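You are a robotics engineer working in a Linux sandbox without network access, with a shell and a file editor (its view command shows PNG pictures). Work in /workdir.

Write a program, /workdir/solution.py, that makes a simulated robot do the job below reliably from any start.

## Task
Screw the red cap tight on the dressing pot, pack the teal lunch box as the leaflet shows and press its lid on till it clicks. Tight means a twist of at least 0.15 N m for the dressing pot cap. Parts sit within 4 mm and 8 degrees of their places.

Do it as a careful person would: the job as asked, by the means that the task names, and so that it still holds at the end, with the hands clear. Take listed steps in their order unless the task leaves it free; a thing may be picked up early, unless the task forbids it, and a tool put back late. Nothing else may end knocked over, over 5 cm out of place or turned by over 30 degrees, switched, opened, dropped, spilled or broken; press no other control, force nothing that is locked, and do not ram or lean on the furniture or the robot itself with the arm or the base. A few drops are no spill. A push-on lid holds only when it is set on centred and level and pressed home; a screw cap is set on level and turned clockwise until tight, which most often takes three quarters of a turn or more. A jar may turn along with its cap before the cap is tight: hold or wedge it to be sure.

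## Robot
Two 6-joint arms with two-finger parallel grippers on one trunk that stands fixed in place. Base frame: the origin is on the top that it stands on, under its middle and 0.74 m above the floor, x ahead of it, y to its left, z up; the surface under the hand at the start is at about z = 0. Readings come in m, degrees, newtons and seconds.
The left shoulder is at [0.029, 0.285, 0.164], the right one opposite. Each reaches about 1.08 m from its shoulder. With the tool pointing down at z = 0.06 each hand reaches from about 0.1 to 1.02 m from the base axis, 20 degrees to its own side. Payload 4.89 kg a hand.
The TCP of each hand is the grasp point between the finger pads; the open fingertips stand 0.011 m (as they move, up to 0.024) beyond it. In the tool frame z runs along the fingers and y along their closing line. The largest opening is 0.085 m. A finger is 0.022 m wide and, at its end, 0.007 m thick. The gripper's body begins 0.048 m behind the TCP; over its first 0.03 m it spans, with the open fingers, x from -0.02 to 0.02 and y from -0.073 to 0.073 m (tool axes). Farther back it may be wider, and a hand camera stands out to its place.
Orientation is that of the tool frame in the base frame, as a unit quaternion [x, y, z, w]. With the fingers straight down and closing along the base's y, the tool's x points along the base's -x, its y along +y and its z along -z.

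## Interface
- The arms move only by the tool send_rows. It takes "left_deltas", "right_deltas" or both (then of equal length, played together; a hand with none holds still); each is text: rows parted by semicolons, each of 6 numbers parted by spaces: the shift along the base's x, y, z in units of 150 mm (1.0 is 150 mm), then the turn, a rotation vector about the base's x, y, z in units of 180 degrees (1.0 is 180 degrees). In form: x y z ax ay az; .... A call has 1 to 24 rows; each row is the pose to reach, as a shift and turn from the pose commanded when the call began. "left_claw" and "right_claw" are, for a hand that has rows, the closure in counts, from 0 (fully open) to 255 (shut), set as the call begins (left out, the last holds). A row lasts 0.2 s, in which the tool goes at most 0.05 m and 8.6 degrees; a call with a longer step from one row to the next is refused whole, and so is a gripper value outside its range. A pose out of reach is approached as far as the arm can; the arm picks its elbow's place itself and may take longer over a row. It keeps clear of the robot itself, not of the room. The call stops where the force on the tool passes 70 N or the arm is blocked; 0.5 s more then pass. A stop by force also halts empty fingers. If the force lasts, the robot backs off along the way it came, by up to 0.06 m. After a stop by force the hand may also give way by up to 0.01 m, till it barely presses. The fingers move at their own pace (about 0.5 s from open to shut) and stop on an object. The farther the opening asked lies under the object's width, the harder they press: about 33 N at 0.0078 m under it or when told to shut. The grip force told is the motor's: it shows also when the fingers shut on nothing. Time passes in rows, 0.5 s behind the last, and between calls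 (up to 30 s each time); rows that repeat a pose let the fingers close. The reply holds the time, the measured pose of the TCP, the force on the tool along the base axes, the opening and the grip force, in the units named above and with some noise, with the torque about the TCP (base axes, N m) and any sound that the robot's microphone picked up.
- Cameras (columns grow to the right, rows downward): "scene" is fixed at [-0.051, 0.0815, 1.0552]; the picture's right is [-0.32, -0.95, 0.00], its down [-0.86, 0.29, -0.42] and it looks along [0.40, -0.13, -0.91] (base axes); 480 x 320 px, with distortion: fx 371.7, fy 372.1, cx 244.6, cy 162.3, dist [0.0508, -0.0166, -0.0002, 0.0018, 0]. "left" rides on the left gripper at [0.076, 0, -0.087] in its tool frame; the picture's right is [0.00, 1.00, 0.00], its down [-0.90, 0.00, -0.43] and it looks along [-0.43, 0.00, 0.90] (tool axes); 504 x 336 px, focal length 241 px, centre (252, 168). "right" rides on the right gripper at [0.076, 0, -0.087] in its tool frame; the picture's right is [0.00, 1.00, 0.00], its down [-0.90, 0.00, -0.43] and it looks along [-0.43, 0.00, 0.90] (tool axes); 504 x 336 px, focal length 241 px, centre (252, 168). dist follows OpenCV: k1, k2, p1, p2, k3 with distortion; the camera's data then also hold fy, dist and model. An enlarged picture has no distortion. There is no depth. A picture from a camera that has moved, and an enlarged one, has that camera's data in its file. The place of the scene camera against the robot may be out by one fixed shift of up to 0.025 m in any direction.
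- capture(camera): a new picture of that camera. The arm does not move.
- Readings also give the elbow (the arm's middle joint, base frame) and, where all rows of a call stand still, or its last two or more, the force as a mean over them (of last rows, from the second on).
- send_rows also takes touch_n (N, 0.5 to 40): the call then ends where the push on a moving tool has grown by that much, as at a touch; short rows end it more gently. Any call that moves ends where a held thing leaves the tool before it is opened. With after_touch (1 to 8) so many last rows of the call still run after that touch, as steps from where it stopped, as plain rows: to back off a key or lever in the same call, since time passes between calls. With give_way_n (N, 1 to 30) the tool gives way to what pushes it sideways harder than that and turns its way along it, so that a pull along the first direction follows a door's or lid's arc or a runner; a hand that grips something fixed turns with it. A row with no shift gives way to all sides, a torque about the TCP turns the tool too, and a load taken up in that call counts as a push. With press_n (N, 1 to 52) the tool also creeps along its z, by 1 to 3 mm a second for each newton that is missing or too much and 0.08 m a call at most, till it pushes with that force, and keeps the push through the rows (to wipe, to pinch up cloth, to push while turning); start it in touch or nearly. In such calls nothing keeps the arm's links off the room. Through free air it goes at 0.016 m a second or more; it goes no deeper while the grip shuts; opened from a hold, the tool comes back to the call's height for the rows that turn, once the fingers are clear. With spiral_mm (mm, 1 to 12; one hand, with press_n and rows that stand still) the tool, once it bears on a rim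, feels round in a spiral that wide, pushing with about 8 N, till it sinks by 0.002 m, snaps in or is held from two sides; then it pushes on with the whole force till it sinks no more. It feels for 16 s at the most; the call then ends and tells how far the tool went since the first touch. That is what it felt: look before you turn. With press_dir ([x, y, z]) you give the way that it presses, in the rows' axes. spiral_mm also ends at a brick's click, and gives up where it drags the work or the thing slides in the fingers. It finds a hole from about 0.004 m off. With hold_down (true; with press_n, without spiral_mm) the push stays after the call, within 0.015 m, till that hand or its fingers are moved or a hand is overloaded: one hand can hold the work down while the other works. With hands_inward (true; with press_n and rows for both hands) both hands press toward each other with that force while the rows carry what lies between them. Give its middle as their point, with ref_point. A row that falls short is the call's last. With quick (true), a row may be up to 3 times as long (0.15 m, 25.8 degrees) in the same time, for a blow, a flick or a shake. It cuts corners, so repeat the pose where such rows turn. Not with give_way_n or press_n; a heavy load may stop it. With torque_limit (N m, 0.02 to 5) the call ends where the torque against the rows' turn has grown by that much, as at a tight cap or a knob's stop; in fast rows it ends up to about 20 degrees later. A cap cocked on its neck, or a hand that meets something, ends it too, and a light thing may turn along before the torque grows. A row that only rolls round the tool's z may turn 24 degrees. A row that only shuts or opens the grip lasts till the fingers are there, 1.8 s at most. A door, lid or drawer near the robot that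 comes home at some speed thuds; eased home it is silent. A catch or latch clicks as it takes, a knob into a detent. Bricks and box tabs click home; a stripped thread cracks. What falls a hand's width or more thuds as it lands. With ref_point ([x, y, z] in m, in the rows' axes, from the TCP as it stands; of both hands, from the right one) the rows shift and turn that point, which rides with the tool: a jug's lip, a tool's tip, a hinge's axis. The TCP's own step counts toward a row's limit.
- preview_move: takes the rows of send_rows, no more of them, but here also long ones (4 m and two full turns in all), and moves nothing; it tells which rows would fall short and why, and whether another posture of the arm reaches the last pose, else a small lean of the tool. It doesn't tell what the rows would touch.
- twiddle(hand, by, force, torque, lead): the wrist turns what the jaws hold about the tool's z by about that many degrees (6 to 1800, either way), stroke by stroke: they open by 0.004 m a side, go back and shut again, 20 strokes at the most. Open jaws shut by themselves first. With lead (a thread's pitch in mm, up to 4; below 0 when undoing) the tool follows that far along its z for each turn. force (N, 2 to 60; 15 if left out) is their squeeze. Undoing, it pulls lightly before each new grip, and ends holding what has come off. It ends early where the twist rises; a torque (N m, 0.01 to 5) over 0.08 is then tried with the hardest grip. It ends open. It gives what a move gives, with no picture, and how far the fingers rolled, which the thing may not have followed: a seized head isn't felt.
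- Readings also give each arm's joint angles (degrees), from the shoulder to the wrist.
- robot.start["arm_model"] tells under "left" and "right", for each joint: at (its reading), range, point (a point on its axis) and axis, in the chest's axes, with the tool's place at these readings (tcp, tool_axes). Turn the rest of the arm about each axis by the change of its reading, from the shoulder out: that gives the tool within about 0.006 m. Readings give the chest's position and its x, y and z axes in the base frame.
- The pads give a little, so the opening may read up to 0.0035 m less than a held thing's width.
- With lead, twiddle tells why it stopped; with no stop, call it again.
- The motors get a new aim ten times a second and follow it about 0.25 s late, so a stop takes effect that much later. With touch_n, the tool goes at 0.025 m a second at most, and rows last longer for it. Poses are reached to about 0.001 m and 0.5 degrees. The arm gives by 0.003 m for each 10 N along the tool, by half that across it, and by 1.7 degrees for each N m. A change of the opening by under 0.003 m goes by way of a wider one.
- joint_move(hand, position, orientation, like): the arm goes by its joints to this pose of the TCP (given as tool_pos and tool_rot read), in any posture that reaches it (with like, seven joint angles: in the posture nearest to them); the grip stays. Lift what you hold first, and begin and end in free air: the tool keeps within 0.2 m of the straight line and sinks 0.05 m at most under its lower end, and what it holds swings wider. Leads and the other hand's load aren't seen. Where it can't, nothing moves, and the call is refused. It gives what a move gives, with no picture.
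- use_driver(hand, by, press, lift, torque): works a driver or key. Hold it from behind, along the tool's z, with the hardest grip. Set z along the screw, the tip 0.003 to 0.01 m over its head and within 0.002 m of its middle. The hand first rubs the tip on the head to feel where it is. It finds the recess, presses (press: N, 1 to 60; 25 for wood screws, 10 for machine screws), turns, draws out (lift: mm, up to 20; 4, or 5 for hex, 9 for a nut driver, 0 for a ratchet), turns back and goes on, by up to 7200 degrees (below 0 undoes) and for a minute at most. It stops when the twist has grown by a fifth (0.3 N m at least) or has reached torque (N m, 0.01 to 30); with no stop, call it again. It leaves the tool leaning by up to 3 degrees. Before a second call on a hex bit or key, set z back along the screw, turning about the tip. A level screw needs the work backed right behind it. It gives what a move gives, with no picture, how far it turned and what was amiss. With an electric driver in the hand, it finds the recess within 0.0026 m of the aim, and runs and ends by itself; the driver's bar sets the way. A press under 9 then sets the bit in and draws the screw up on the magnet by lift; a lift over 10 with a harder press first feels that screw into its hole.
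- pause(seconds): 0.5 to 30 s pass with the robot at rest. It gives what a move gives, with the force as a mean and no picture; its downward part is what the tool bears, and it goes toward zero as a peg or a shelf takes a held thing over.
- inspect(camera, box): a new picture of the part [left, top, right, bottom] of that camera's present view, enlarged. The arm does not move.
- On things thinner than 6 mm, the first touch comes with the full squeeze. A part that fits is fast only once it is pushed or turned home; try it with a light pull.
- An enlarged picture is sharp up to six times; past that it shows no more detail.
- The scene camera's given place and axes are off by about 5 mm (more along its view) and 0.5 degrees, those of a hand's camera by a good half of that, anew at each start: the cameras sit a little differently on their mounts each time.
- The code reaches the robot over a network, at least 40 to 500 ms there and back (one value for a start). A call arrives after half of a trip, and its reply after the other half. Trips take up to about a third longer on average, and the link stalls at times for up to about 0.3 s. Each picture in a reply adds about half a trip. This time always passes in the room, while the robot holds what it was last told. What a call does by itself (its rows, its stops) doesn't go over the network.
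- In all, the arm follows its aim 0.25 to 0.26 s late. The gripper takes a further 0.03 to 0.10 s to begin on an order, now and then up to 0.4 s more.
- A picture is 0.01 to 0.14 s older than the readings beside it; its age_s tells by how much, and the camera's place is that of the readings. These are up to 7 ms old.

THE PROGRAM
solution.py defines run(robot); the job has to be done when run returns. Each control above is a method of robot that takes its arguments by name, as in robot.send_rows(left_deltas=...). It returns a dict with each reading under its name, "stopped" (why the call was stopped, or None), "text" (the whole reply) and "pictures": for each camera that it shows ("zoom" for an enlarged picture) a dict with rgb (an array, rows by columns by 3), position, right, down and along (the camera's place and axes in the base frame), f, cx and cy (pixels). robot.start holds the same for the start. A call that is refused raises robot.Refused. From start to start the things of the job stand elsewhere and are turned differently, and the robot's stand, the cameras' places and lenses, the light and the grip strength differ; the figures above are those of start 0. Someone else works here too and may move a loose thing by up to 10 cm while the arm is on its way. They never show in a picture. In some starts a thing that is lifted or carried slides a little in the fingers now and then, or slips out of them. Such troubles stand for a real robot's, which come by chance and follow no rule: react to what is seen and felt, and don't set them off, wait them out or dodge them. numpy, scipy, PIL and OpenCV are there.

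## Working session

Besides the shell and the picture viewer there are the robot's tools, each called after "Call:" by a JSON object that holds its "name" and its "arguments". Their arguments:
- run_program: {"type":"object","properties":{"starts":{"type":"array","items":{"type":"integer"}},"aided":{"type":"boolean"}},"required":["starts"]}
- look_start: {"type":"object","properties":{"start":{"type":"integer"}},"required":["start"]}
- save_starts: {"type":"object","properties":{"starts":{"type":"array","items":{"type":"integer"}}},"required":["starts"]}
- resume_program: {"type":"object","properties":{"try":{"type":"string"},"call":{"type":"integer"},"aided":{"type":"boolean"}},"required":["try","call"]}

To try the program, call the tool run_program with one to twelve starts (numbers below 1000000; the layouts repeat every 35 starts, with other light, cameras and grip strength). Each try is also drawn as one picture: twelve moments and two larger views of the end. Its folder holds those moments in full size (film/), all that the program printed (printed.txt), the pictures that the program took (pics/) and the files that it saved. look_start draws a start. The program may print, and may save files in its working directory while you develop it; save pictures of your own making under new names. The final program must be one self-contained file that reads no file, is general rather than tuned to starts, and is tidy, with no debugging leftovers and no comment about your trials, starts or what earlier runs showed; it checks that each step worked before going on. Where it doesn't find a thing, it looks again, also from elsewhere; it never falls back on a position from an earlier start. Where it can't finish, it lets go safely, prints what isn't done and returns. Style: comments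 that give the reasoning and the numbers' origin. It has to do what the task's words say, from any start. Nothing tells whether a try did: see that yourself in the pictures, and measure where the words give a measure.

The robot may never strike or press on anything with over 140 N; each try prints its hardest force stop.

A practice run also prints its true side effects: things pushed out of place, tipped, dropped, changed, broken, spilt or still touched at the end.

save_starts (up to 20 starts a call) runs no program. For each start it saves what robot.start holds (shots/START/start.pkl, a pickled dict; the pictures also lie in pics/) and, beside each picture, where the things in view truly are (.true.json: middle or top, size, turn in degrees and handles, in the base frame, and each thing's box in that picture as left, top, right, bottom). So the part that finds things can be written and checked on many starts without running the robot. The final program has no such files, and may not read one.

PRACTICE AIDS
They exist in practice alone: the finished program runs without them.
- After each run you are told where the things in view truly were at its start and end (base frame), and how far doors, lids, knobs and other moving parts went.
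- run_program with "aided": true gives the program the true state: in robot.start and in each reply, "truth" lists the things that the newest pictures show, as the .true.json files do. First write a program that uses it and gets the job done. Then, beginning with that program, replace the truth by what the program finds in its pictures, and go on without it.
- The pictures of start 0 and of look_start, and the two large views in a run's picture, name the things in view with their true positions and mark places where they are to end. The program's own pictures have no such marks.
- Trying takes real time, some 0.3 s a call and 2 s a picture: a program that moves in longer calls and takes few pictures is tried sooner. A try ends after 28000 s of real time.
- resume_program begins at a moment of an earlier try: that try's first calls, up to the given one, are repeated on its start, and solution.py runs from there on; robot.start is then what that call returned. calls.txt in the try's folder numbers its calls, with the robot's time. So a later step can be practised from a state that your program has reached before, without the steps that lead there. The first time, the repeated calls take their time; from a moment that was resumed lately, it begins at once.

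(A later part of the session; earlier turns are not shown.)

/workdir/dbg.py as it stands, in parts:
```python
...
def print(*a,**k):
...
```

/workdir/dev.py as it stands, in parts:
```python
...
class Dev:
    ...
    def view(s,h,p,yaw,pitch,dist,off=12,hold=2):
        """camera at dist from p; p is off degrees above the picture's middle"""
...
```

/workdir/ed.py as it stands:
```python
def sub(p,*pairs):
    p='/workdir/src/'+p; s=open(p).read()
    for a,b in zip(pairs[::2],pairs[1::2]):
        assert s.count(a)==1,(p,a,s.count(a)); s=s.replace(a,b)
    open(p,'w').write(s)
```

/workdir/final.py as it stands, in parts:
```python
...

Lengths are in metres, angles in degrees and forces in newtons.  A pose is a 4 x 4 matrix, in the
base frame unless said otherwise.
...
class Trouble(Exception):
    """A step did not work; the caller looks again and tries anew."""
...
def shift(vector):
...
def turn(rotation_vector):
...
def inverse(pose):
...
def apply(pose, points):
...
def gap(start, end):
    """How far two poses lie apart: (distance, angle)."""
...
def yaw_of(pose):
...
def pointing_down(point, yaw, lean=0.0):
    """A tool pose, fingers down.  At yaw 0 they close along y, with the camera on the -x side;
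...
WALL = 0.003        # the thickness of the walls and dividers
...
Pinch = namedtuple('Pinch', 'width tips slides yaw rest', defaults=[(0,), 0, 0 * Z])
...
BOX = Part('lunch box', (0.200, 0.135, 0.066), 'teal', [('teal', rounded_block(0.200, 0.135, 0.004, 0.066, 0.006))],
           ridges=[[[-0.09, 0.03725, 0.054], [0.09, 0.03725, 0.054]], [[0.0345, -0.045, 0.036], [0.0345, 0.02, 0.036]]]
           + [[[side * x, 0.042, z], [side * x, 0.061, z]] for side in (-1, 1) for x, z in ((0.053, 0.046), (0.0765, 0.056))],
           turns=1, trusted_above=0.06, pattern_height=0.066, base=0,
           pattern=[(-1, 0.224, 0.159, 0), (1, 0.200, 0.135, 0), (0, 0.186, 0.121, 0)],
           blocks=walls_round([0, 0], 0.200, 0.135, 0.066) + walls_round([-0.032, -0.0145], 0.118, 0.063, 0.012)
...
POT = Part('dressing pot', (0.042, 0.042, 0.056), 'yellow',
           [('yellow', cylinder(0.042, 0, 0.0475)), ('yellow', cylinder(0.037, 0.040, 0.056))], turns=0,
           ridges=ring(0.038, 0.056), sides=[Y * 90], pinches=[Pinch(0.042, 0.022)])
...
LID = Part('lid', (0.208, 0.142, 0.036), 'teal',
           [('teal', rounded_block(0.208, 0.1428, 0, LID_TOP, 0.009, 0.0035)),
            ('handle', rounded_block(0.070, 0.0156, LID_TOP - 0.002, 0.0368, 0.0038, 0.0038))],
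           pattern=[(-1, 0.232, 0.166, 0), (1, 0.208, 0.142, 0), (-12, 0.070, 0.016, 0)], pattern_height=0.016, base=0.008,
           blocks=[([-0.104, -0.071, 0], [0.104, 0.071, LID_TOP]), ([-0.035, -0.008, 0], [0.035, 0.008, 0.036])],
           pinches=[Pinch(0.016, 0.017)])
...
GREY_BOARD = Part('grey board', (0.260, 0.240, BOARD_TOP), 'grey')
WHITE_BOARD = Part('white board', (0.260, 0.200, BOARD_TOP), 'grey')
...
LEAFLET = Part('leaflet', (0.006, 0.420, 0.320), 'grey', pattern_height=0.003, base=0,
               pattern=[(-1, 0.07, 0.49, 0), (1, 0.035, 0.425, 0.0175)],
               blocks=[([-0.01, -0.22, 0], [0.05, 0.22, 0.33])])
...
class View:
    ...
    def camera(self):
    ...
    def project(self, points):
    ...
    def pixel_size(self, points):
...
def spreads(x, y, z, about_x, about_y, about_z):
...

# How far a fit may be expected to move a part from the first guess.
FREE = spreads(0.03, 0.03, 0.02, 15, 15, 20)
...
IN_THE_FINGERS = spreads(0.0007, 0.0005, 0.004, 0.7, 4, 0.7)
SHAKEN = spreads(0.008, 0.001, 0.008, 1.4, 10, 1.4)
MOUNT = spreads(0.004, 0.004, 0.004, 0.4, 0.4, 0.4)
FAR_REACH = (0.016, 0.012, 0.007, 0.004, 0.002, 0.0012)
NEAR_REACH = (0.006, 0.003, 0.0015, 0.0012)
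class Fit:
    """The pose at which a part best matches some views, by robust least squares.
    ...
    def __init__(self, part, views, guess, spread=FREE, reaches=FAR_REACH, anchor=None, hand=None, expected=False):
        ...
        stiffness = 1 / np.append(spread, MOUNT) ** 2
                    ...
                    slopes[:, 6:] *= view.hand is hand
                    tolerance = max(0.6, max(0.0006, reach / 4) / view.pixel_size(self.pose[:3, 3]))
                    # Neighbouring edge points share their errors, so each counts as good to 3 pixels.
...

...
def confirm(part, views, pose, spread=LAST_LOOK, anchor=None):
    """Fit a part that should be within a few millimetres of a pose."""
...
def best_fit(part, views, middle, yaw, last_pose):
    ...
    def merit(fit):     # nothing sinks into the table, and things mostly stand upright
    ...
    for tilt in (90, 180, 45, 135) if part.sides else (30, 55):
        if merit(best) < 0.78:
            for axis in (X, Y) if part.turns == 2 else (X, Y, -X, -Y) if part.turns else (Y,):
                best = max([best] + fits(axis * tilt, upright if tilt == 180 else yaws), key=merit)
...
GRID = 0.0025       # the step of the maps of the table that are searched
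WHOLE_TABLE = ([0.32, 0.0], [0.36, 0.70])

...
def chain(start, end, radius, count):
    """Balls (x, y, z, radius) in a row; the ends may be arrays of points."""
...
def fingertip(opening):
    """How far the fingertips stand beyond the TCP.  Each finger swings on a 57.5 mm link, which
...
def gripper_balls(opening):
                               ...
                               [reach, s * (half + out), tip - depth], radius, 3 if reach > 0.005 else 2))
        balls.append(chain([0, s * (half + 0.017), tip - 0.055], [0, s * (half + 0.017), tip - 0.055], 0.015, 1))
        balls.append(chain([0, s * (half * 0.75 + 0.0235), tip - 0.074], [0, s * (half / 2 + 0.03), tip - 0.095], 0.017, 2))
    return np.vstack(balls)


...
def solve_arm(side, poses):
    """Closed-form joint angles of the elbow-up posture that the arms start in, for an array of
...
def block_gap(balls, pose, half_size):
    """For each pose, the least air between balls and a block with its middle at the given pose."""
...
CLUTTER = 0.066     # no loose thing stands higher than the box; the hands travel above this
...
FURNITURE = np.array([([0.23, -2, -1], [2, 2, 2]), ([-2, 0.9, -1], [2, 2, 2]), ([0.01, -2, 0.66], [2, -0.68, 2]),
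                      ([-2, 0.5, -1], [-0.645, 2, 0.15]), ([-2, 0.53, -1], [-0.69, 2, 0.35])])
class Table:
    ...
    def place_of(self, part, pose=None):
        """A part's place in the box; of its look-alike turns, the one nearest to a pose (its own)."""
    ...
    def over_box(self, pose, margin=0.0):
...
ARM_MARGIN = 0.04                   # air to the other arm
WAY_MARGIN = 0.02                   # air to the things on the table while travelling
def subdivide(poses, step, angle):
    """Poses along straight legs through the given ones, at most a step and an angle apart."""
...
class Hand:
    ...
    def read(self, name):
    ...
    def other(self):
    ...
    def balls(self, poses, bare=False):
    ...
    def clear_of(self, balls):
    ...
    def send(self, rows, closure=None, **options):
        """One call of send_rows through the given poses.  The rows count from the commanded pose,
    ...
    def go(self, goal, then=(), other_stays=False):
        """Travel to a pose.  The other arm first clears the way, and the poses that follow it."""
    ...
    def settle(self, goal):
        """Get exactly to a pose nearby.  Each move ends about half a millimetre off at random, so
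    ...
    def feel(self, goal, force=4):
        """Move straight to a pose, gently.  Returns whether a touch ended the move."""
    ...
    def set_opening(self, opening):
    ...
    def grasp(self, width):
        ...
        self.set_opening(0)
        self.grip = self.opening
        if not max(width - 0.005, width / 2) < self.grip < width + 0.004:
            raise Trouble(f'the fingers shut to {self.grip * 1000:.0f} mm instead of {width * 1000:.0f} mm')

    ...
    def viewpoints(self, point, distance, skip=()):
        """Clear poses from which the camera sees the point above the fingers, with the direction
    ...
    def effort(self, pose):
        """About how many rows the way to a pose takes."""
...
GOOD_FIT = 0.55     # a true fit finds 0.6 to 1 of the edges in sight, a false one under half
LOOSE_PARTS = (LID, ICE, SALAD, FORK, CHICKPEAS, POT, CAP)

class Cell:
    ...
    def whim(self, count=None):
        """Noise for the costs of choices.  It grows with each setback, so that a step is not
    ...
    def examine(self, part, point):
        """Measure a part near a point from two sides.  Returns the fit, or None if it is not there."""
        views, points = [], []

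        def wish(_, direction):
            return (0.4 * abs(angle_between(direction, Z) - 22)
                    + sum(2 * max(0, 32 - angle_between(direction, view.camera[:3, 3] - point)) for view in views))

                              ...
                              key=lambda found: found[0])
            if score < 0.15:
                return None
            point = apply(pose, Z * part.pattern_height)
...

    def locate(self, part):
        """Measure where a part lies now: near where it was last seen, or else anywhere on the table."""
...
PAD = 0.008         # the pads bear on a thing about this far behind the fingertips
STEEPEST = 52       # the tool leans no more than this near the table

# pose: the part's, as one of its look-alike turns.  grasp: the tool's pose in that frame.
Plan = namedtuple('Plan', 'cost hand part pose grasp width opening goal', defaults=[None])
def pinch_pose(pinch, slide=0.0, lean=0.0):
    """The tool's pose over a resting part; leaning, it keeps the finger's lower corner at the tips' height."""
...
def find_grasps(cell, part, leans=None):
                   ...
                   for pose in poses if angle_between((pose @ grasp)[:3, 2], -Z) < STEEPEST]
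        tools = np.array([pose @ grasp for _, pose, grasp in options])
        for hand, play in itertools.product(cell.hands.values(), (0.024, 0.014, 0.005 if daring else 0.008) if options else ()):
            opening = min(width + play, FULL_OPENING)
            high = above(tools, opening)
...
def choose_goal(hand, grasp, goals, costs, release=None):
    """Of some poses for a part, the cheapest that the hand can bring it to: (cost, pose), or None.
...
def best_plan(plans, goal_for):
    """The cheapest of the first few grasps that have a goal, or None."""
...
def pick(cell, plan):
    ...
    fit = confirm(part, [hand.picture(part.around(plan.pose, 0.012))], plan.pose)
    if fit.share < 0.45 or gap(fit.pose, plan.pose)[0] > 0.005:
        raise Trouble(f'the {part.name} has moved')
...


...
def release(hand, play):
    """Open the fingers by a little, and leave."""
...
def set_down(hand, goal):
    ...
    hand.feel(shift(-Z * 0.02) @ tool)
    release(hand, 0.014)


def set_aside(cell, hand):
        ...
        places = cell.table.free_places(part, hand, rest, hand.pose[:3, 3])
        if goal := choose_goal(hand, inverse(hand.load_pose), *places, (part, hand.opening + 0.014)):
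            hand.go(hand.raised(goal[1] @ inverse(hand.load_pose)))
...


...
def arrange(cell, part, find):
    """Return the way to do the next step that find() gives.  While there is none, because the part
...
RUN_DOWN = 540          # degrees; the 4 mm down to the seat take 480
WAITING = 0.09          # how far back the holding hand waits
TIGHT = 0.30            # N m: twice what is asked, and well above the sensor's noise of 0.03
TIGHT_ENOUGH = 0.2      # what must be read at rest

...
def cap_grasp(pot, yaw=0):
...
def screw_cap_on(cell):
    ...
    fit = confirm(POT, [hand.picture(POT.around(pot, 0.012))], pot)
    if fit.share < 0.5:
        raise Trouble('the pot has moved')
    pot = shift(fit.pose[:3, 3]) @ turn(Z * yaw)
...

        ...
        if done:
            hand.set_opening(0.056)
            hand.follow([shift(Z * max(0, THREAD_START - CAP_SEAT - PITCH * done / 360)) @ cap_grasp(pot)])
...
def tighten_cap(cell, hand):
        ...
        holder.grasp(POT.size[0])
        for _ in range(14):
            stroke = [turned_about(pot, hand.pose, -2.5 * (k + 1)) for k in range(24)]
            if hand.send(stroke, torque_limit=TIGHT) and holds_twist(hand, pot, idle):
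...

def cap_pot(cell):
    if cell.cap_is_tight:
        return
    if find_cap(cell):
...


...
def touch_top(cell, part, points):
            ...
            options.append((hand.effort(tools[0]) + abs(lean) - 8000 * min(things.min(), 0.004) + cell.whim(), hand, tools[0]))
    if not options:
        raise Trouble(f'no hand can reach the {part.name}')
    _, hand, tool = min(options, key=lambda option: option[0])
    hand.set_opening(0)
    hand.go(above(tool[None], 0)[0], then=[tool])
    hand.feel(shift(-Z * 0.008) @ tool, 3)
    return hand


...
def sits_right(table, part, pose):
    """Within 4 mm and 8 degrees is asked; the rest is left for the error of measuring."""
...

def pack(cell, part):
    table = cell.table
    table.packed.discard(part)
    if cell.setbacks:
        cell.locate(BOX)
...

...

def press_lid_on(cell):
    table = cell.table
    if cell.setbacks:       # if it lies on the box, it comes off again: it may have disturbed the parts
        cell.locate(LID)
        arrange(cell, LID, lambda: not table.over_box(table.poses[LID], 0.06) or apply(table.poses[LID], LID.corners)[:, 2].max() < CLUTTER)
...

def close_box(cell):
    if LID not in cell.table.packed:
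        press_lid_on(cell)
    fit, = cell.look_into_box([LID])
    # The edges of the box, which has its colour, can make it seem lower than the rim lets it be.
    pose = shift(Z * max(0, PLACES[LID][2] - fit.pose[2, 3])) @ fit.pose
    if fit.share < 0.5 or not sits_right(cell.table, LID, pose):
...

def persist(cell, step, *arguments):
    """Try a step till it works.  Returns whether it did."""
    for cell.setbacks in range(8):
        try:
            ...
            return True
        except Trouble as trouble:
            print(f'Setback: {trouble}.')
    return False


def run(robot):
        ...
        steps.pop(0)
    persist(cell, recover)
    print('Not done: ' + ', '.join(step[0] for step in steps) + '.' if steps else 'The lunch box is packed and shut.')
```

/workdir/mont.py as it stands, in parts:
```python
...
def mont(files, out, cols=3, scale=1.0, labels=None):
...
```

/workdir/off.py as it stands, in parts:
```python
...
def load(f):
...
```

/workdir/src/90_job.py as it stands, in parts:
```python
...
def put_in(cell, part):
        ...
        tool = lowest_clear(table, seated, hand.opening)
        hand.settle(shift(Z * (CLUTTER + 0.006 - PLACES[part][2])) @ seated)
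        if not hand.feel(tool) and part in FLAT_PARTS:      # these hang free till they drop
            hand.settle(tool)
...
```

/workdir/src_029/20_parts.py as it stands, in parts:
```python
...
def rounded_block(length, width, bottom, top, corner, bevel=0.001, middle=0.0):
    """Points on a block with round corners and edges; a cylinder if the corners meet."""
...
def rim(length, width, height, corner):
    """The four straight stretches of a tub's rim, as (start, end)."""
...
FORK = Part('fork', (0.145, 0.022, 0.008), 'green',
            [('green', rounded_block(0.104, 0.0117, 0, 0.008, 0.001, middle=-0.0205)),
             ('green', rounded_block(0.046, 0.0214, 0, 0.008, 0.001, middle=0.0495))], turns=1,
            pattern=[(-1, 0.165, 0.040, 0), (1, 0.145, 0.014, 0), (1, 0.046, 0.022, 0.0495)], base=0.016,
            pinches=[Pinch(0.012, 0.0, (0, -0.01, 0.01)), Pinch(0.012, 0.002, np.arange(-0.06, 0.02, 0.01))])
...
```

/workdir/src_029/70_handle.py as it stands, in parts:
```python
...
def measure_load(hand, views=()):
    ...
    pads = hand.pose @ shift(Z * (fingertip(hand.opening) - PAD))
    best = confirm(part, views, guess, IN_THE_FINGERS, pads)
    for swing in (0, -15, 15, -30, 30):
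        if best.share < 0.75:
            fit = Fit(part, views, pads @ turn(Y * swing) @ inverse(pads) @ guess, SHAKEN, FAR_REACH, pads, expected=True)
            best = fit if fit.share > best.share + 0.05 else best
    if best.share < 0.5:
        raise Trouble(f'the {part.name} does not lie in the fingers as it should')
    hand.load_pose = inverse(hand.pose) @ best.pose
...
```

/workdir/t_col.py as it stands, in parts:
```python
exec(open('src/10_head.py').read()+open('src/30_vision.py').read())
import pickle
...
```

```bash
cd /workdir; python - <<'E'
from ed import sub
sub('20_parts.py',"rounded_block(0.104, 0.0117, 0, 0.008, 0.001, middle=-0.0205)","rounded_block(0.104, 0.012, 0, 0.008, 0.001, middle=-0.0205)")
sub('70_handle.py','''    best = confirm(part, views, guess, IN_THE_FINGERS, pads)
    for swing in (0, -15, 15, -30, 30):
        if best.share < 0.75:
''','''    # The fork is too light to swing, and its slim outline would hardly tell if it did.
    best = confirm(part, views, guess, IN_THE_FINGERS / ([1, 1, 1.5, 1, 8, 1] if part is FORK else 1), pads)
    for swing in (0, -15, 15, -30, 30):
        if best.share < 0.75 and part is not FORK:
''','''    if best.share < 0.5:
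        raise Trouble(f'the {part.name} does not lie''','''    if best.share < 0.45:
        raise Trouble(f'the {part.name} does not lie''')
sub('90_job.py','''        hand.settle(shift(Z * (CLUTTER + 0.006 - PLACES[part][2])) @ seated)
''','''        # The touch is felt for from 6 mm above where the part, or the fingers, could meet the rim.
        hand.settle(shift(Z * max(CLUTTER - PLACES[part][2], (tool - seated)[2, 3] - 0.002) + Z * 0.006) @ seated)
''')
E
grep -h "release fork\|release ice\|release chick" runs/030_*/log.txt | sh sh.sh | cut -d' ' -f3- | sort | tr '\n' ';'; grep -A22 "pick ice" runs/030_start1/log.txt | tail -10 | sh sh.sh 170
```

```text
chickpea tub 0;chickpea tub [-0.4 0.4 16.1];chickpea tub [-0.5 -1.1 16.5];chickpea tub [-0.6 0.4 16.8];chickpea tub [-1.7 0.8 15.4];chickpea tub [0.4 0.1 16.5];chickpea tub [0.5 -0.1 15.6];chickpea tub [0.6 -1.1 18.1];chickpea tub [0.6 0.7 14.9];chickpea tub [0.8 -0.4 15.7];fork [-0 -0.3 23.3];fork [-0.2 0.2 29.6];fork [-0.3 0.3 22.5];fork [-0.4 0.3 24.2];fork [0.1 -0.1 25.9];fork [0.2 -0.4 27.2];fork [0.2 0.2 26.6];fork [0.4 -0.3 22.9];fork [0.4 0.4 26.4];ice brick [-0 0.1 16.4];ice brick [-0.1 -0 15.8];ice brick [-0.2 -0.1 19.2];ice brick [-0.9 -0.1 15.7];ice brick [0.1 -0 16.9];ice brick [0.1 0.1 13.4];ice brick [0.1 0.2 15];ice brick [0.3 -0.3 10.6];ice brick [0.5 0.1 17.4];218/73 coax ice brick at [233 109 21] err [-0.1 -0.4 5.1] tilt 14.3/4 dyaw -0.9 [-0.0019 0.0008 0.0094]
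221/73 feel True off [0.6 -0.3 2.8] [-0.3 0.1 -0.1]
221/73 touch_top left lean 0 high 3.7
222/73 l {'press_n': 4} [234.6 110 43.9] j6 -45.6 F [0.5, 0.1, 3.5] T [0.04, -0.02, 0.01] 0.0001 []
228/75 look_into_box ice brick at [235 112 12] err [1.3 0.6 0] tilt 0.0/0 dyaw 0.1 sh [0.74 0.58] misfit [1.6 0.1]
231/75 feel True off [-0.4 -0.5 7.7] [-0.1 -0.1 0.1]
231/75 touch_top left lean 0 high -0.3
239/79 ex salad tub at [448 412 28] err [0.4 -0 0] tilt 0.0/0 dyaw -0.1 sh [0.98 0.99]
239/79 pick salad tub left lean 0 open 0.028 tool yaw -34
245/80 feel False off [1.5 -0.4 -0.3] [0 0.1 0.2] last fit salad tub at [449 411 28] err [1 -0.6 0] tilt 0.0/0 sh [0.84]
```

```bash
cd /workdir; ls shots | tr '\n' ' '; ls shots/3 shots/3/pics; cat mont.py; python - <<'E'
import json
d=json.load(open('/workdir/shots/3/pics/000_scene.true.json')) if __import__('os').path.exists('/workdir/shots/3/pics/000_scene.true.json') else None
print(str(d)[:1500])
E
```

```text
0 1 10 11 12 13 14 15 16 17 18 19 2 20 21 22 3 4 5 6 7 8 9 shots/3:
pics
start.pkl

shots/3/pics:
000_left.json
000_left.png
000_left.true.json
000_right.json
000_right.png
000_right.true.json
000_scene.json
000_scene.png
000_scene.true.json
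import sys, cv2, numpy as np
def mont(files, out, cols=3, scale=1.0, labels=None):
    ims=[cv2.imread(f) if isinstance(f,str) else f for f in files]
    h=max(i.shape[0] for i in ims); w=max(i.shape[1] for i in ims)
    rows=(len(ims)+cols-1)//cols
    M=np.zeros((rows*h,cols*w,3),np.uint8)
    for k,i in enumerate(ims):
        i=i.copy()
        if labels: cv2.putText(i,str(labels[k]),(4,16),0,0.55,(0,255,255),2)
        M[k//cols*h:k//cols*h+i.shape[0],k%cols*w:k%cols*w+i.shape[1]]=i
    if scale!=1: M=cv2.resize(M,None,fx=scale,fy=scale,interpolation=cv2.INTER_AREA if scale<1 else cv2.INTER_CUBIC)
    cv2.imwrite(out,M)
if __name__=='__main__':
    mont(sys.argv[3:],sys.argv[1],int(sys.argv[2]),labels=[f.split('/')[-1][:-4] for f in sys.argv[3:]])
{'time_s': 0.0, 'things': [{'name': 'teal lunch box', 'centre': [0.189, 0.054, 0.033], 'size': [0.2, 0.135, 0.066], 'yaw': 175.0, 'tilt': 0, 'foot_top_z': [0.0, 0.066], 'box': [238, 182, 268, 223]}, {'name': 'ice brick', 'centre': [0.053, 0.219, 0.008], 'size': [0.11, 0.055, 0.016], 'yaw': -104.0, 'tilt': 0, 'foot_top_z': [0.0, 0.016], 'box': [228, 232, 256, 259]}, {'name': 'salad tub', 'centre': [0.401, 0.348, 0.028], 'size': [0.127, 0.097, 0.04], 'yaw': -9.0, 'tilt': 0, 'foot_top_z': [0.008, 0.048], 'box': [133, 200, 171, 235]}, {'name': 'chickpea tub', 'centre': [0.059, -0.295, 0.028], 'size': [0.058, 0.046, 0.056], 'yaw': 7.0, 'tilt': 0, 'foot_top_z': [0.0, 0.056], 'box': [305, 156, 311, 164]}, {'name': 'dressing pot', 'centre': [0.134, -0.156, 0.028], 'size': [0.042, 0.042, 0.056], 'yaw': -34.0, 'tilt': 0, 'foot_top_z': [0.0, 0.056], 'box': [275, 163, 286, 178]}, {'name': 'lunch fork', 'centre': [0.286, 0.316, 0.02], 'size': [0.145, 0.022, 0.008], 'yaw': -90.0, 'tilt': 0, 'foot_top_z': [0.016, 0.024], 'box': [165, 218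, 190, 241]}, {'name': 'dressing pot cap', 'centre': [0.1, -0.072, 0.007], 'size': [0.044, 0.044, 0.014], 'yaw': -86.0, 'tilt': 0, 'foot_top_z': [0.0, 0.014], 'box': [270, 184, 280, 192]}, {'name': 'lunch box lid', 'centre': [0.35, -0.228, 0.026], 'size': [0.208, 0.142, 0.036], 'yaw': -92.0, 'tilt': 0, 'foot_top_z': [0.008, 0.044], 'box': [226, 118, 277, 153]}, {'name': 'white lunch box board', 'centre': [0.31, 0.316, 0.008], 'size': [0.2, 0.26, 0.016], 'yaw
```

```bash
cd /workdir; export OMP_NUM_THREADS=1 OPENBLAS_NUM_THREADS=1; cat > t_lf.py <<'E'
import json,cv2,numpy as np
from mont import mont
ims=[];lab=[]
for s in range(23):
    best=None
    T=[t for c in ('scene','left','right') for t in json.load(open(f'shots/{s}/pics/000_{c}.true.json'))['things'] if 'leaflet' in t['name']][0]
    c=np.array(T['centre']); a=np.radians(T['yaw']); r=np.array([np.cos(a),np.sin(a),0]); n=np.array([-np.sin(a),np.cos(a),0]); up=n*np.sin(np.radians(33))+np.array([0,0,np.cos(np.radians(33))])
    u,v=np.meshgrid(np.linspace(-.21,.21,300),np.linspace(.16,-.16,220)); P=c+u[...,None]*r+v[...,None]*up
    out=np.zeros((220,300,3),np.uint8); q=np.zeros((220,300))
    for cam in ('scene','left','right'):
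        j=json.load(open(f'shots/{s}/pics/000_{cam}.json')); im=cv2.imread(f'shots/{s}/pics/000_{cam}.png')
        L=(P-j['position'])@np.array([j['right'],j['down'],j['along']]).T; x=L[...,0]/L[...,2]*j['f']+j['cx']; y=L[...,1]/L[...,2]*j['f']+j['cy']
        w=((x>0)&(x<im.shape[1])&(y>0)&(y<(im.shape[0] if cam=='scene' else 200))&(L[...,2]>0))*j['f']/L[...,2]
        m=w>q; out[m]=cv2.remap(im,x.astype(np.float32),y.astype(np.float32),cv2.INTER_CUBIC)[m]; q=np.maximum(q,w)
    ims.append(out); lab.append(s)
mont(ims,'v/m.png',6,0.85,lab)
E
python t_lf.py
```

```text
(no output)
```

View /workdir/v/m.png

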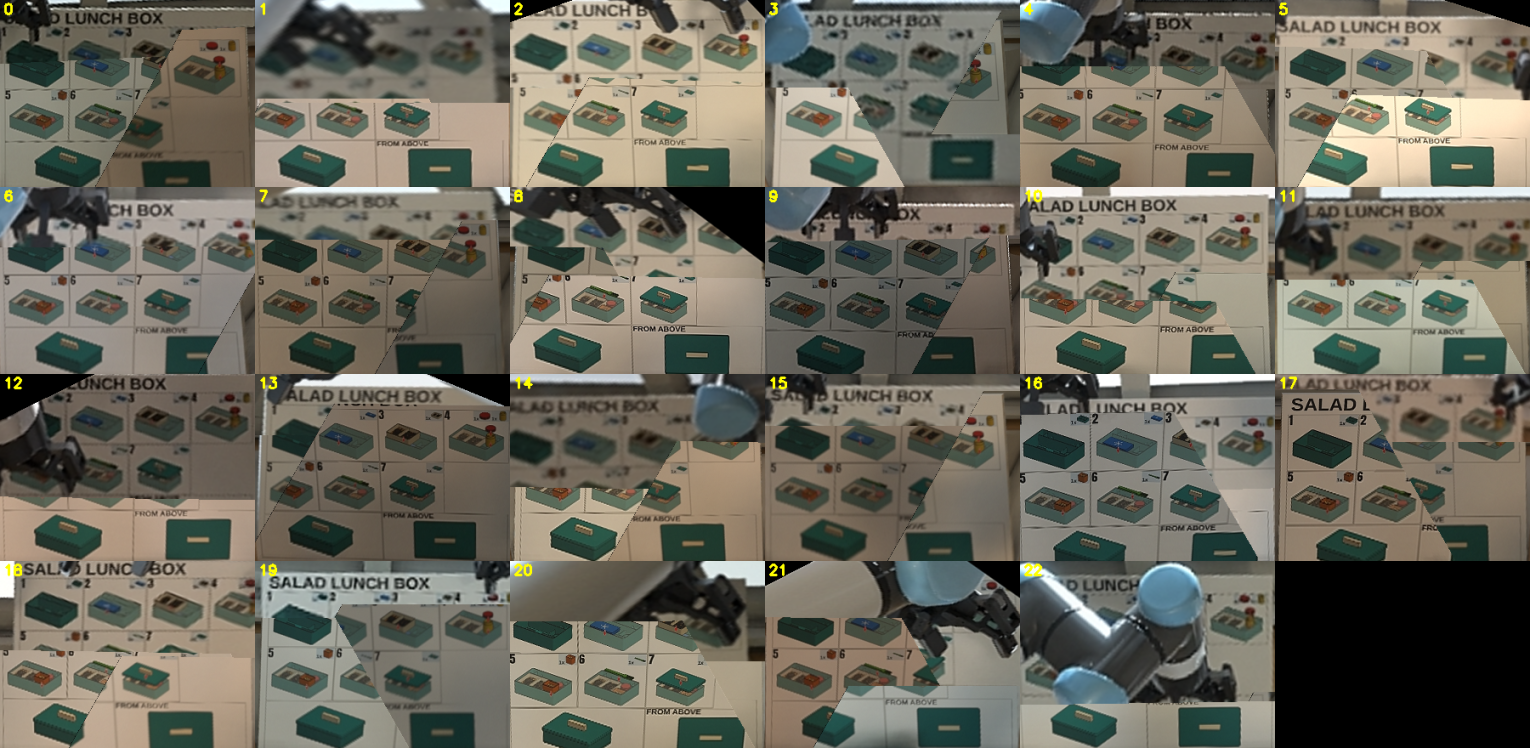

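```bash
cd /workdir; for f in src/*.py; do awk -v f=$f 'length>120{print f":"NR": "$0}' $f; done | sed 's/^src.//'; python - <<'E'
import re,ast,collections
s=open('final.py').read(); t=ast.parse(s)
names=[]
for n in ast.walk(t):
    if isinstance(n,(ast.FunctionDef,ast.ClassDef)): names.append(n.name)
for n in t.body:
    if isinstance(n,ast.Assign):
        for x in ast.walk(n.targets[0]):
            if isinstance(x,ast.Name): names.append(x.id)
print([n for n in set(names) if len(re.findall(r'\b'+n+r'\b',s))<2])
E
```

```text
20_parts.py:100:            + [[[side * x, 0.042, z], [side * x, 0.061, z]] for side in (-1, 1) for x, z in ((0.053, 0.046), (0.0765, 0.056))],
20_parts.py:116:                                                for weight, inset in ((-1, 0), (0, 0.016))], pattern_height=0.040, base=0.006,
20_parts.py:142:            pattern=[(-1, 0.232, 0.166, 0), (1, 0.208, 0.142, 0), (-12, 0.070, 0.016, 0)], pattern_height=0.016, base=0.008,
30_vision.py:182:     stripe = np.concatenate([-np.ones(fine), [0], np.ones(2 * fine - 1) * 2 * fine / (2 * fine - 1), [0], -np.ones(fine)])[1:-1]
35_spot.py:58:     near = np.hypot(*(np.stack([columns, rows]) - view.project(point)[:, None, None])) < 1.6 * part.radius / view.pixel_size(point)
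35_spot.py:65:     ray = view.camera[:3, :3] @ np.append((np.array([moments['m10'], moments['m01']]) / moments['m00'] - view.centre) / view.focal, 1)
40_body.py:57:         balls.append(chain([0, s * (half * 0.75 + 0.0235), tip - 0.074], [0, s * (half / 2 + 0.03), tip - 0.095], 0.017, 2))
45_table.py:49:         sideways = min(self.poses[part][1, 3] - y for part, y in ((LEAFLET, 0), (GREY_BOARD, -0.265), (WHITE_BOARD, 0.25)))
45_table.py:53:         return np.min([block_gap(balls, shift((low + high) / 2), (high - low) / 2) for low, high in FURNITURE + self.landmark], 0)
45_table.py:68:         spots = np.array(list(itertools.product(np.arange(0.1, x - 0.07, 0.02), y + np.arange(-0.5, 0.51, 0.02), [0.0])))
45_table.py:85:         costs = 100 * (0.06 - air).clip(0) + 12 * np.linalg.norm(poses[:, :3, 3] - near, axis=1) + hand.cell.whim(len(poses)) / 3
50_hand.py:166:                               for bearing in range(-60, 121, 20) for distance in (0.28, 0.4) for height in (0.25, 0.4, 0.6)])
50_hand.py:169:         good = (body > 0) & (things > WAY_MARGIN) & (air > ARM_MARGIN) & [self.other.clear_of(b) for b in self.balls(parks)]
50_hand.py:246:         return self.send(subdivide([self.pose, goal], max(0.004, gap(self.pose, goal)[0] / 23), 2), touch_n=force) is not None
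60_search.py:30:             options = [(hand.effort(pose) + 60 * np.linalg.norm(point - hand.foot) + wish(pose, direction) + self.whim(), hand, pose)
70_handle.py:41:                   for lean in leans or range(-180, 180, 15) for short in ((0, 0.005) if daring and pinch.tips > 0.01 else (0,))]
70_handle.py:46:         for hand, play in itertools.product(cell.hands.values(), (0.024, 0.014, 0.005 if daring else 0.008) if options else ()):
70_handle.py:115:             fit = Fit(part, views, pads @ turn(Y * swing) @ inverse(pads) @ guess, SHAKEN, FAR_REACH, pads, expected=True)
70_handle.py:164:             plan = best_plan(grasps, lambda plan: choose_goal(plan.hand, plan.grasp, *places[plan.hand], (part, plan.width + 0.014)))
80_cap.py:43:     hand.go(pot @ shift(Z * 0.105) @ inverse(hand.load_pose), then=[cap_grasp(pot, -a) for a in range(0, stroke + 1, 40)])
80_cap.py:82:     return pot @ pointing_down([0, 0, 0.016], 0 if lean > 0 else 180, lean) @ shift(Z * (0.012 - fingertip(POT.size[0])))
80_cap.py:101:         arms = [np.concatenate(solve_arm(h.side, poses[:, k])[2:], 1) for h, poses in ((hand, tops), (hand.other, sides))]
90_job.py:19:     tools = [table.poses[BOX] @ shift(PLACES[part]) @ turn(Z * yaw) @ grasp for yaw in range(0, 360, 360 // (part.turns or 4))]
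90_job.py:51:     grasps = [turn(Z * yaw) @ shift(Y * (BOX.size[0 if yaw % 180 else 1] - WALL) / 2) @ pinch_pose(Pinch(WALL, 0.054), slide)
90_job.py:133:         tools = np.array([pointing_down(point, yaw_of(cell.table.poses[BOX]) + yaw, lean) @ shift(-Z * fingertip(0)) for point in points])
90_job.py:136:             options.append((hand.effort(tools[0]) + abs(lean) - 8000 * min(things.min(), 0.004) + cell.whim(), hand, tools[0]))
90_job.py:185:     return fit.share > 0.5 and sits_right(cell.table, fit.part, fit.pose) or sits_right(cell.table, fit.part, cell.locate(fit.part))
90_job.py:241:         arrange(cell, LID, lambda: not table.over_box(table.poses[LID], 0.06) or apply(table.poses[LID], LID.corners)[:, 2].max() < CLUTTER)
[]
```

```bash
cd /workdir; cp -r src src_030; python - <<'E'
from ed import sub
sub('10_head.py','''Lengths are in metres,''','''Where there is a choice of hand, grasp or viewpoint, each option gets a cost and the cheapest
clear one is taken.  The weights of these costs only rank options; none of them decides what is safe.

Lengths are in metres,''')
sub('20_parts.py','''           ridges=[[[-0.09, 0.03725, 0.054], [0.09, 0.03725, 0.054]], [[0.0345, -0.045, 0.036], [0.0345, 0.02, 0.036]]]
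           + [[[side * x, 0.042, z], [side * x, 0.061, z]] for side in (-1, 1) for x, z in ((0.053, 0.046), (0.0765, 0.056))],
''','''           ridges=[[[-0.09, 0.03725, 0.054], [0.09, 0.03725, 0.054]], [[0.0345, -0.045, 0.036], [0.0345, 0.02, 0.036]]]
           + [[[side * x, 0.042, z], [side * x, 0.061, z]]
              for side in (-1, 1) for x, z in ((0.053, 0.046), (0.0765, 0.056))],
''','''for weight, inset in ((-1, 0), (0, 0.016))], pattern_height=0.040, base=0.006,
             pinches=[''','''for weight, inset in ((-1, 0), (0, 0.016))],
             pattern_height=0.040, base=0.006,
             pinches=[''','''(-12, 0.070, 0.016, 0)], pattern_height=0.016, base=0.008,
''','''(-12, 0.070, 0.016, 0)],
           pattern_height=0.016, base=0.008,
''')
sub('30_vision.py','''    stripe = np.concatenate([-np.ones(fine), [0], np.ones(2 * fine - 1) * 2 * fine / (2 * fine - 1), [0], -np.ones(fine)])[1:-1]
''','''    flank = np.append(-np.ones(fine - 1), 0)
    stripe = np.concatenate([flank, np.full(2 * fine - 1, 2 * fine / (2 * fine - 1)), flank[::-1]])
''','''                    tolerance = max(0.6,''','''                    # Blur shifts an edge by up to 0.6 mm toward its darker side, so that much is no miss.
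                    tolerance = max(0.6,''',
'''        if merit(best) < 0.78:
''','''        if merit(best) < 0.78:      # a true fit of a thing in plain sight scores more
''','''# How far a fit may be expected''','''# How far a fit may be expected''',
'''MOUNT = spreads(0.004, 0.004, 0.004, 0.4, 0.4, 0.4)
''','''MOUNT = spreads(0.004, 0.004, 0.004, 0.4, 0.4, 0.4)     # a little over the stated error of a hand camera
# How far from their expected places edges are looked for, round by round.
''')
sub('35_spot.py','''    near = np.hypot(*(np.stack([columns, rows]) - view.project(point)[:, None, None])) < 1.6 * part.radius / view.pixel_size(point)
''','''    column, row = view.project(point)
    near = np.hypot(columns - column, rows - row) < 1.6 * part.radius / view.pixel_size(point)
''','''    ray = view.camera[:3, :3] @ np.append((np.array([moments['m10'], moments['m01']]) / moments['m00'] - view.centre) / view.focal, 1)
''','''    pixel = np.array([moments['m10'], moments['m01']]) / moments['m00']
    ray = view.camera[:3, :3] @ np.append((pixel - view.centre) / view.focal, 1)
''','''WHOLE_TABLE = ([0.32, 0.0], [0.36, 0.70])''','''WHOLE_TABLE = ([0.32, 0.0], [0.36, 0.70])       # middle and half sizes, from the mast to the window''')
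sub('40_body.py','''        balls.append(chain([0, s * (half + 0.017), tip - 0.055], [0, s * (half + 0.017), tip - 0.055], 0.015, 1))
        balls.append(chain([0, s * (half * 0.75 + 0.0235), tip - 0.074], [0, s * (half / 2 + 0.03), tip - 0.095], 0.017, 2))
''','''        # Its links, which span the stated 0.073 m when open.
        balls.append([[0, s * (half + 0.017), tip - 0.055, 0.015], [0, s * (half * 0.75 + 0.0235), tip - 0.074, 0.017],
                      [0, s * (half / 2 + 0.03), tip - 0.095, 0.017]])
''')
sub('45_table.py','''        sideways = min(self.poses[part][1, 3] - y for part, y in ((LEAFLET, 0), (GREY_BOARD, -0.265), (WHITE_BOARD, 0.25)))
''','''        offsets = {LEAFLET: 0, GREY_BOARD: -0.265, WHITE_BOARD: 0.25}
        sideways = min(self.poses[part][1, 3] - y for part, y in offsets.items())
''','''        return np.min([block_gap(balls, shift((low + high) / 2), (high - low) / 2) for low, high in FURNITURE + self.landmark], 0)
''','''        return np.min([block_gap(balls, shift((low + high) / 2), (high - low) / 2)
                       for low, high in FURNITURE + self.landmark], 0)
''','''        spots = np.array(list(itertools.product(np.arange(0.1, x - 0.07, 0.02), y + np.arange(-0.5, 0.51, 0.02), [0.0])))
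''','''        spots = np.array(list(itertools.product(np.arange(0.1, x - 0.07, 0.02), y + np.arange(-0.5, 0.51, 0.02), [0])))
        # In this ring round its foot, and this far from the mast, the hand can take any yaw.
''','''        costs = 100 * (0.06 - air).clip(0) + 12 * np.linalg.norm(poses[:, :3, 3] - near, axis=1) + hand.cell.whim(len(poses)) / 3
''','''        costs = (100 * (0.06 - air).clip(0) + 12 * np.linalg.norm(poses[:, :3, 3] - near, axis=1)
                 + hand.cell.whim(len(poses)) / 3)
''')
sub('50_hand.py','''                              for bearing in range(-60, 121, 20) for distance in (0.28, 0.4) for height in (0.25, 0.4, 0.6)])
''','''                              for bearing in range(-60, 121, 20) for distance in (0.28, 0.4)
                              for height in (0.25, 0.4, 0.6)])
''','''        good = (body > 0) & (things > WAY_MARGIN) & (air > ARM_MARGIN) & [self.other.clear_of(b) for b in self.balls(parks)]
''','''        good = (body > 0) & (things > WAY_MARGIN) & (air > ARM_MARGIN)
        good &= [self.other.clear_of(balls) for balls in self.balls(parks)]
''','''        return self.send(subdivide([self.pose, goal], max(0.004, gap(self.pose, goal)[0] / 23), 2), touch_n=force) is not None
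''','''        step = max(0.004, gap(self.pose, goal)[0] / 23)     # a call has 24 rows at the most
        return self.send(subdivide([self.pose, goal], step, 2), touch_n=force) is not None
''','''        self.grip = self.opening
''','''        self.grip = self.opening        # the pads give, so it may read up to 3.5 mm less
''')
sub('60_search.py','''            options = [(hand.effort(pose) + 60 * np.linalg.norm(point - hand.foot) + wish(pose, direction) + self.whim(), hand, pose)
                       for hand in hands for pose, direction in zip(*hand.viewpoints(point, distance + farther, skip))]
''','''            options = [(hand.effort(pose) + 60 * np.linalg.norm(point - hand.foot) + wish(pose, direction)
                        + self.whim(), hand, pose)
                       for hand in hands for pose, direction in zip(*hand.viewpoints(point, distance + farther, skip))]
''','''        views, points = [], []

        def wish(_, direction):
''','''        views, points = [], []

        def wish(_, direction):     # steep enough to see rims, and far enough apart to tell the height
''','''            if score < 0.15:
''','''            if score < 0.15:        # bare table scores about 0
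''')
sub('70_handle.py','''                  for lean in leans or range(-180, 180, 15) for short in ((0, 0.005) if daring and pinch.tips > 0.01 else (0,))]
''','''                  for lean in leans or range(-180, 180, 15)
                  for short in ((0, 0.005) if daring and pinch.tips > 0.01 else (0,))]
''','''        tools = np.array([pose @ grasp for _, pose, grasp in options])
        for hand, play in itertools.product(cell.hands.values(), (0.024, 0.014, 0.005 if daring else 0.008) if options else ()):
''','''        if not options:
            continue
        tools = np.array([pose @ grasp for _, pose, grasp in options])
        # The fingers open as wide as the neighbours allow.  The hand must be clear when shut, when
        # open, when it has lifted the part, and all along its way in.
        for hand, play in itertools.product(cell.hands.values(), (0.024, 0.014, 0.005 if daring else 0.008)):
''','''            fit = Fit(part, views, pads @ turn(Y * swing) @ inverse(pads) @ guess, SHAKEN, FAR_REACH, pads, expected=True)
''','''            swung = pads @ turn(Y * swing) @ inverse(pads) @ guess
            fit = Fit(part, views, swung, SHAKEN, FAR_REACH, pads, expected=True)
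''','''            plan = best_plan(grasps, lambda plan: choose_goal(plan.hand, plan.grasp, *places[plan.hand], (part, plan.width + 0.014)))
''','''            plan = best_plan(grasps, lambda plan: choose_goal(plan.hand, plan.grasp, *places[plan.hand],
                                                              (part, plan.width + LETTING_GO)))
''','''STEEPEST = 52       # the tool leans no more than this near the table
''','''STEEPEST = 52       # the tool leans no more than this near the table
LETTING_GO = 0.014  # how far the fingers open to let go where there is room
''','release(hand, 0.014)','release(hand, LETTING_GO)','(part, hand.opening + 0.014)','(part, hand.opening + LETTING_GO)',
'''    if fit.share < 0.45 or gap(''','''    if fit.share < STILL_THERE or gap(''','''    if best.share < 0.45:
''','''    if best.share < STILL_THERE:
''')
sub('60_search.py','''LOOSE_PARTS =''','''STILL_THERE = 0.45  # in one close picture, glare or shade can spoil a whole side of a part
LOOSE_PARTS =''')
sub('80_cap.py','''    hand.go(pot @ shift(Z * 0.105) @ inverse(hand.load_pose), then=[cap_grasp(pot, -a) for a in range(0, stroke + 1, 40)])
''','''    # From 50 mm above its rim, the camera sees the pot past the cap.
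    hand.go(pot @ shift(Z * 0.105) @ inverse(hand.load_pose),
            then=[cap_grasp(pot, -angle) for angle in range(0, stroke + 1, 40)])
''','''    return pot @ pointing_down([0, 0, 0.016], 0 if lean > 0 else 180, lean) @ shift(Z * (0.012 - fingertip(POT.size[0])))
''','''    fingertips = pointing_down([0, 0, 0.016], 0 if lean > 0 else 180, lean) @ shift(Z * 0.012)
    return pot @ fingertips @ shift(-Z * fingertip(POT.size[0]))
''','''        arms = [np.concatenate(solve_arm(h.side, poses[:, k])[2:], 1) for h, poses in ((hand, tops), (hand.other, sides))]
''','''        arms = [np.concatenate(solve_arm(side, poses[:, k])[2:], 1)
                for side, poses in ((hand.side, tops), (hand.other.side, sides))]
''','''WAITING = 0.09          # how far back the holding hand waits
''','''CAP_OPENING = 0.056     # the fingers turn back round the cap with 6 mm of air on each side
WAITING = 0.09          # how far back the holding hand waits
''','''    if fit.share < 0.5:
        raise Trouble('the pot has moved')''','''    if fit.share < STILL_THERE:
        raise Trouble('the pot has moved')''','''        for _ in range(14):
''','''        for _ in range(14):     # strokes of 60 degrees, enough for the whole thread
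''','''TIGHT_ENOUGH = 0.2      # what must be read at rest''','''TIGHT_ENOUGH = 0.2      # what must be read at rest: the 0.15 asked for, and the noise of a mean''')
s=open('src/80_cap.py').read().replace('set_opening(0.056)','set_opening(CAP_OPENING)'); open('src/80_cap.py','w').write(s)
sub('90_job.py','''    tools = [table.poses[BOX] @ shift(PLACES[part]) @ turn(Z * yaw) @ grasp for yaw in range(0, 360, 360 // (part.turns or 4))]
''','''    place = table.poses[BOX] @ shift(PLACES[part])
    tools = [place @ turn(Z * yaw) @ grasp for yaw in range(0, 360, 360 // (part.turns or 4))]
''','''    grasps = [turn(Z * yaw) @ shift(Y * (BOX.size[0 if yaw % 180 else 1] - WALL) / 2) @ pinch_pose(Pinch(WALL, 0.054), slide)
              @ turn(Z * back) for slide in (0, -0.035, 0.035) for yaw in range(0, 360, 90) for back in (0, 180)]
''','''    walls = [turn(Z * yaw) @ shift(Y * (BOX.size[0 if yaw % 180 else 1] - WALL) / 2) for yaw in range(0, 360, 90)]
    grasps = [side @ pinch_pose(Pinch(WALL, BOX.size[2] - 0.012), slide) @ turn(Z * back)
              for slide in (0, -0.035, 0.035) for side in walls for back in (0, 180)]
''','''        tools = np.array([pointing_down(point, yaw_of(cell.table.poses[BOX]) + yaw, lean) @ shift(-Z * fingertip(0)) for point in points])
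''','''        tools = np.array([pointing_down(point, yaw_of(cell.table.poses[BOX]) + yaw, lean) for point in points])
        tools = tools @ shift(-Z * fingertip(0))
''','''            options.append((hand.effort(tools[0]) + abs(lean) - 8000 * min(things.min(), 0.004) + cell.whim(), hand, tools[0]))
''','''            cost = hand.effort(tools[0]) + abs(lean) - 8000 * min(things.min(), 0.004) + cell.whim()
            options.append((cost, hand, tools[0]))
''','''    return fit.share > 0.5 and sits_right(cell.table, fit.part, fit.pose) or sits_right(cell.table, fit.part, cell.locate(fit.part))
''','''    return (fit.share > 0.5 and sits_right(cell.table, fit.part, fit.pose)
            or sits_right(cell.table, fit.part, cell.locate(fit.part)))
''','''        arrange(cell, LID, lambda: not table.over_box(table.poses[LID], 0.06) or apply(table.poses[LID], LID.corners)[:, 2].max() < CLUTTER)
''','''        arrange(cell, LID, lambda: not table.over_box(table.poses[LID], 0.06)
                or apply(table.poses[LID], LID.corners)[:, 2].max() < CLUTTER)
''','release(hand, 0.014)','release(hand, LETTING_GO)',
'''def pack(cell, part):
    table = cell.table
''','''def pack(cell, part):
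    """Get a part into its place, from the table or from where it is caught in the box."""
    table = cell.table
''','''def press_lid_on(cell):
    table = cell.table
''','''def press_lid_on(cell):
    """Set the lid on by its handle, and press till the click is heard."""
    table = cell.table
''','''def close_box(cell):
''','''def close_box(cell):
    """Put the lid on, and see that it sits square."""
''','''def persist(cell, step, *arguments):
    """Try a step till it works.  Returns whether it did."""
''','''def lower_loads(cell):
    """The last resort, if no free place can be reached: lower what is held till it touches, and let go."""
    for hand in cell.hands.values():
        if hand.load:
            with suppress(Trouble):
                hand.feel(shift(-Z * hand.pose[2, 3]) @ hand.pose)
                release(hand, LETTING_GO)


def persist(cell, step, *arguments):
    """Try a step till it works, each time from a new look.  Returns whether it did."""
''','''        except Trouble as trouble:
            print(f'Setback: {trouble}.')
''','''        except Trouble as trouble:
            print(f'Setback: {trouble}.')
        except (ArithmeticError, LookupError, ValueError, cv2.error, cell.robot.Refused) as error:
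            print(f'Setback: a measurement could not be used ({error!r}).')
''','''    persist(cell, recover)
    print('Not done: ' + ', '.join(step[0] for step in steps) + '.' if steps else 'The lunch box is packed and shut.')
''','''    if not persist(cell, recover):
        lower_loads(cell)
    print('Not done: ' + ', '.join(step[0] for step in steps) + '.' if steps else 'The lunch box is packed and shut.')
''')
sub('80_cap.py','''def cap_pot(cell):
''','''def cap_pot(cell):
    """Screw the cap on and tighten it, going on from wherever the cap is found."""
''')
E
sh mk.sh; awk 'length>120' final.py; export OMP_NUM_THREADS=1 OPENBLAS_NUM_THREADS=1; python - <<'E'
import numpy as np,glob
A={};B={}
exec(''.join(open(f).read() for f in sorted(glob.glob('src_030/*.py'))),A); exec(open('final.py').read(),B)
print(np.abs(A['gripper_balls'](0.05)-B['gripper_balls'](0.05)).max(), np.abs(A['side_grasp'](np.eye(4),-90)-B['side_grasp'](np.eye(4),-90)).max())
fine=4; a=np.concatenate([-np.ones(fine), [0], np.ones(2 * fine - 1) * 2 * fine / (2 * fine - 1), [0], -np.ones(fine)])[1:-1]
flank = np.append(-np.ones(fine - 1), 0); print(np.abs(a-np.concatenate([flank, np.full(2 * fine - 1, 2 * fine / (2 * fine - 1)), flank[::-1]])).max())
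E
python sim.py 5019 5021 v; python sim.py 1000 1002 v
```

```text
2132 final.py
0.0 0.0
0.0
5019 ok 346s cpu 19 ['1x drew box [0.045 0.   ]']
5020 ok 358s cpu 27 ['1x reloc cap', '1x drew box [0.03 0.  ]']
2 of 2 [(('capp', 0, 55), 2), (('chic', 0, 67), 1), (('chic', 15, 69), 1), (('fork', 0, 68), 2), (('ice ', 0, 26), 2), (('sala', 0, 45), 2)]
1000 FAIL 446s cpu 33 ['2x reloc dressing pot', '1x reloc cap', '8x !the lid has clicked, but is not seen to sit square on the box. @close_box', '1x Not done: press the lid on.']
1001 FAIL 351s cpu 17 ['8x !the lid has clicked, but is not seen to sit square on the box. @close_box', '1x Not done: press the lid on.']
0 of 2 [(('capp', 0, 51), 2), (('chic', 0, 63), 2), (('fork', 0, 64), 2), (('ice ', 0, 22), 2), (('sala', 0, 41), 2)]
```

```bash
cd /workdir; export OMP_NUM_THREADS=1 OPENBLAS_NUM_THREADS=1; python - <<'E'
from ed import sub
sub('90_job.py','max(0, PLACES[LID][2] - fit.pose[2, 3])','max(0, (cell.table.place_of(LID) - fit.pose)[2, 3])')
E
sh mk.sh; python sim.py 1000 1002 v; grep -n -i "start\b\|trial\|earlier\|tried\|run\b\|runs\b" final.py | grep "#\|\"\"\"" | cut -c1-170
```

```text
2132 final.py
1000 ok 392s cpu 30 ['2x reloc dressing pot', '1x reloc cap']
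1001 ok 304s cpu 15 []
2 of 2 [(('capp', 0, 51), 2), (('chic', 0, 63), 2), (('fork', 0, 64), 2), (('ice ', 0, 22), 2), (('sala', 0, 41), 2)]
84:    """The pose at a share of the straight way from start to end."""
122:    """The four straight stretches of a tub's rim, as (start, end)."""
458:    picture puts it (camera frame, scaled to give distances in pixels), and how many were tried."""
701:# Link sizes from robot.start["arm_model"].  The left arm is the mirror image of the right one.
766:    """Closed-form joint angles of the elbow-up posture that the arms start in, for an array of
1258:        tried in the same way again."""
1433:    daring = not leans and cell.setbacks > 1        # then shallow and tight grasps are tried too
1607:THREAD_START = 0.051    # height of the cap's lower edge where it sits on the first thread
1641:    """Set the cap on the standing pot and run it down.  Ends with the capped pot in a hand."""
```

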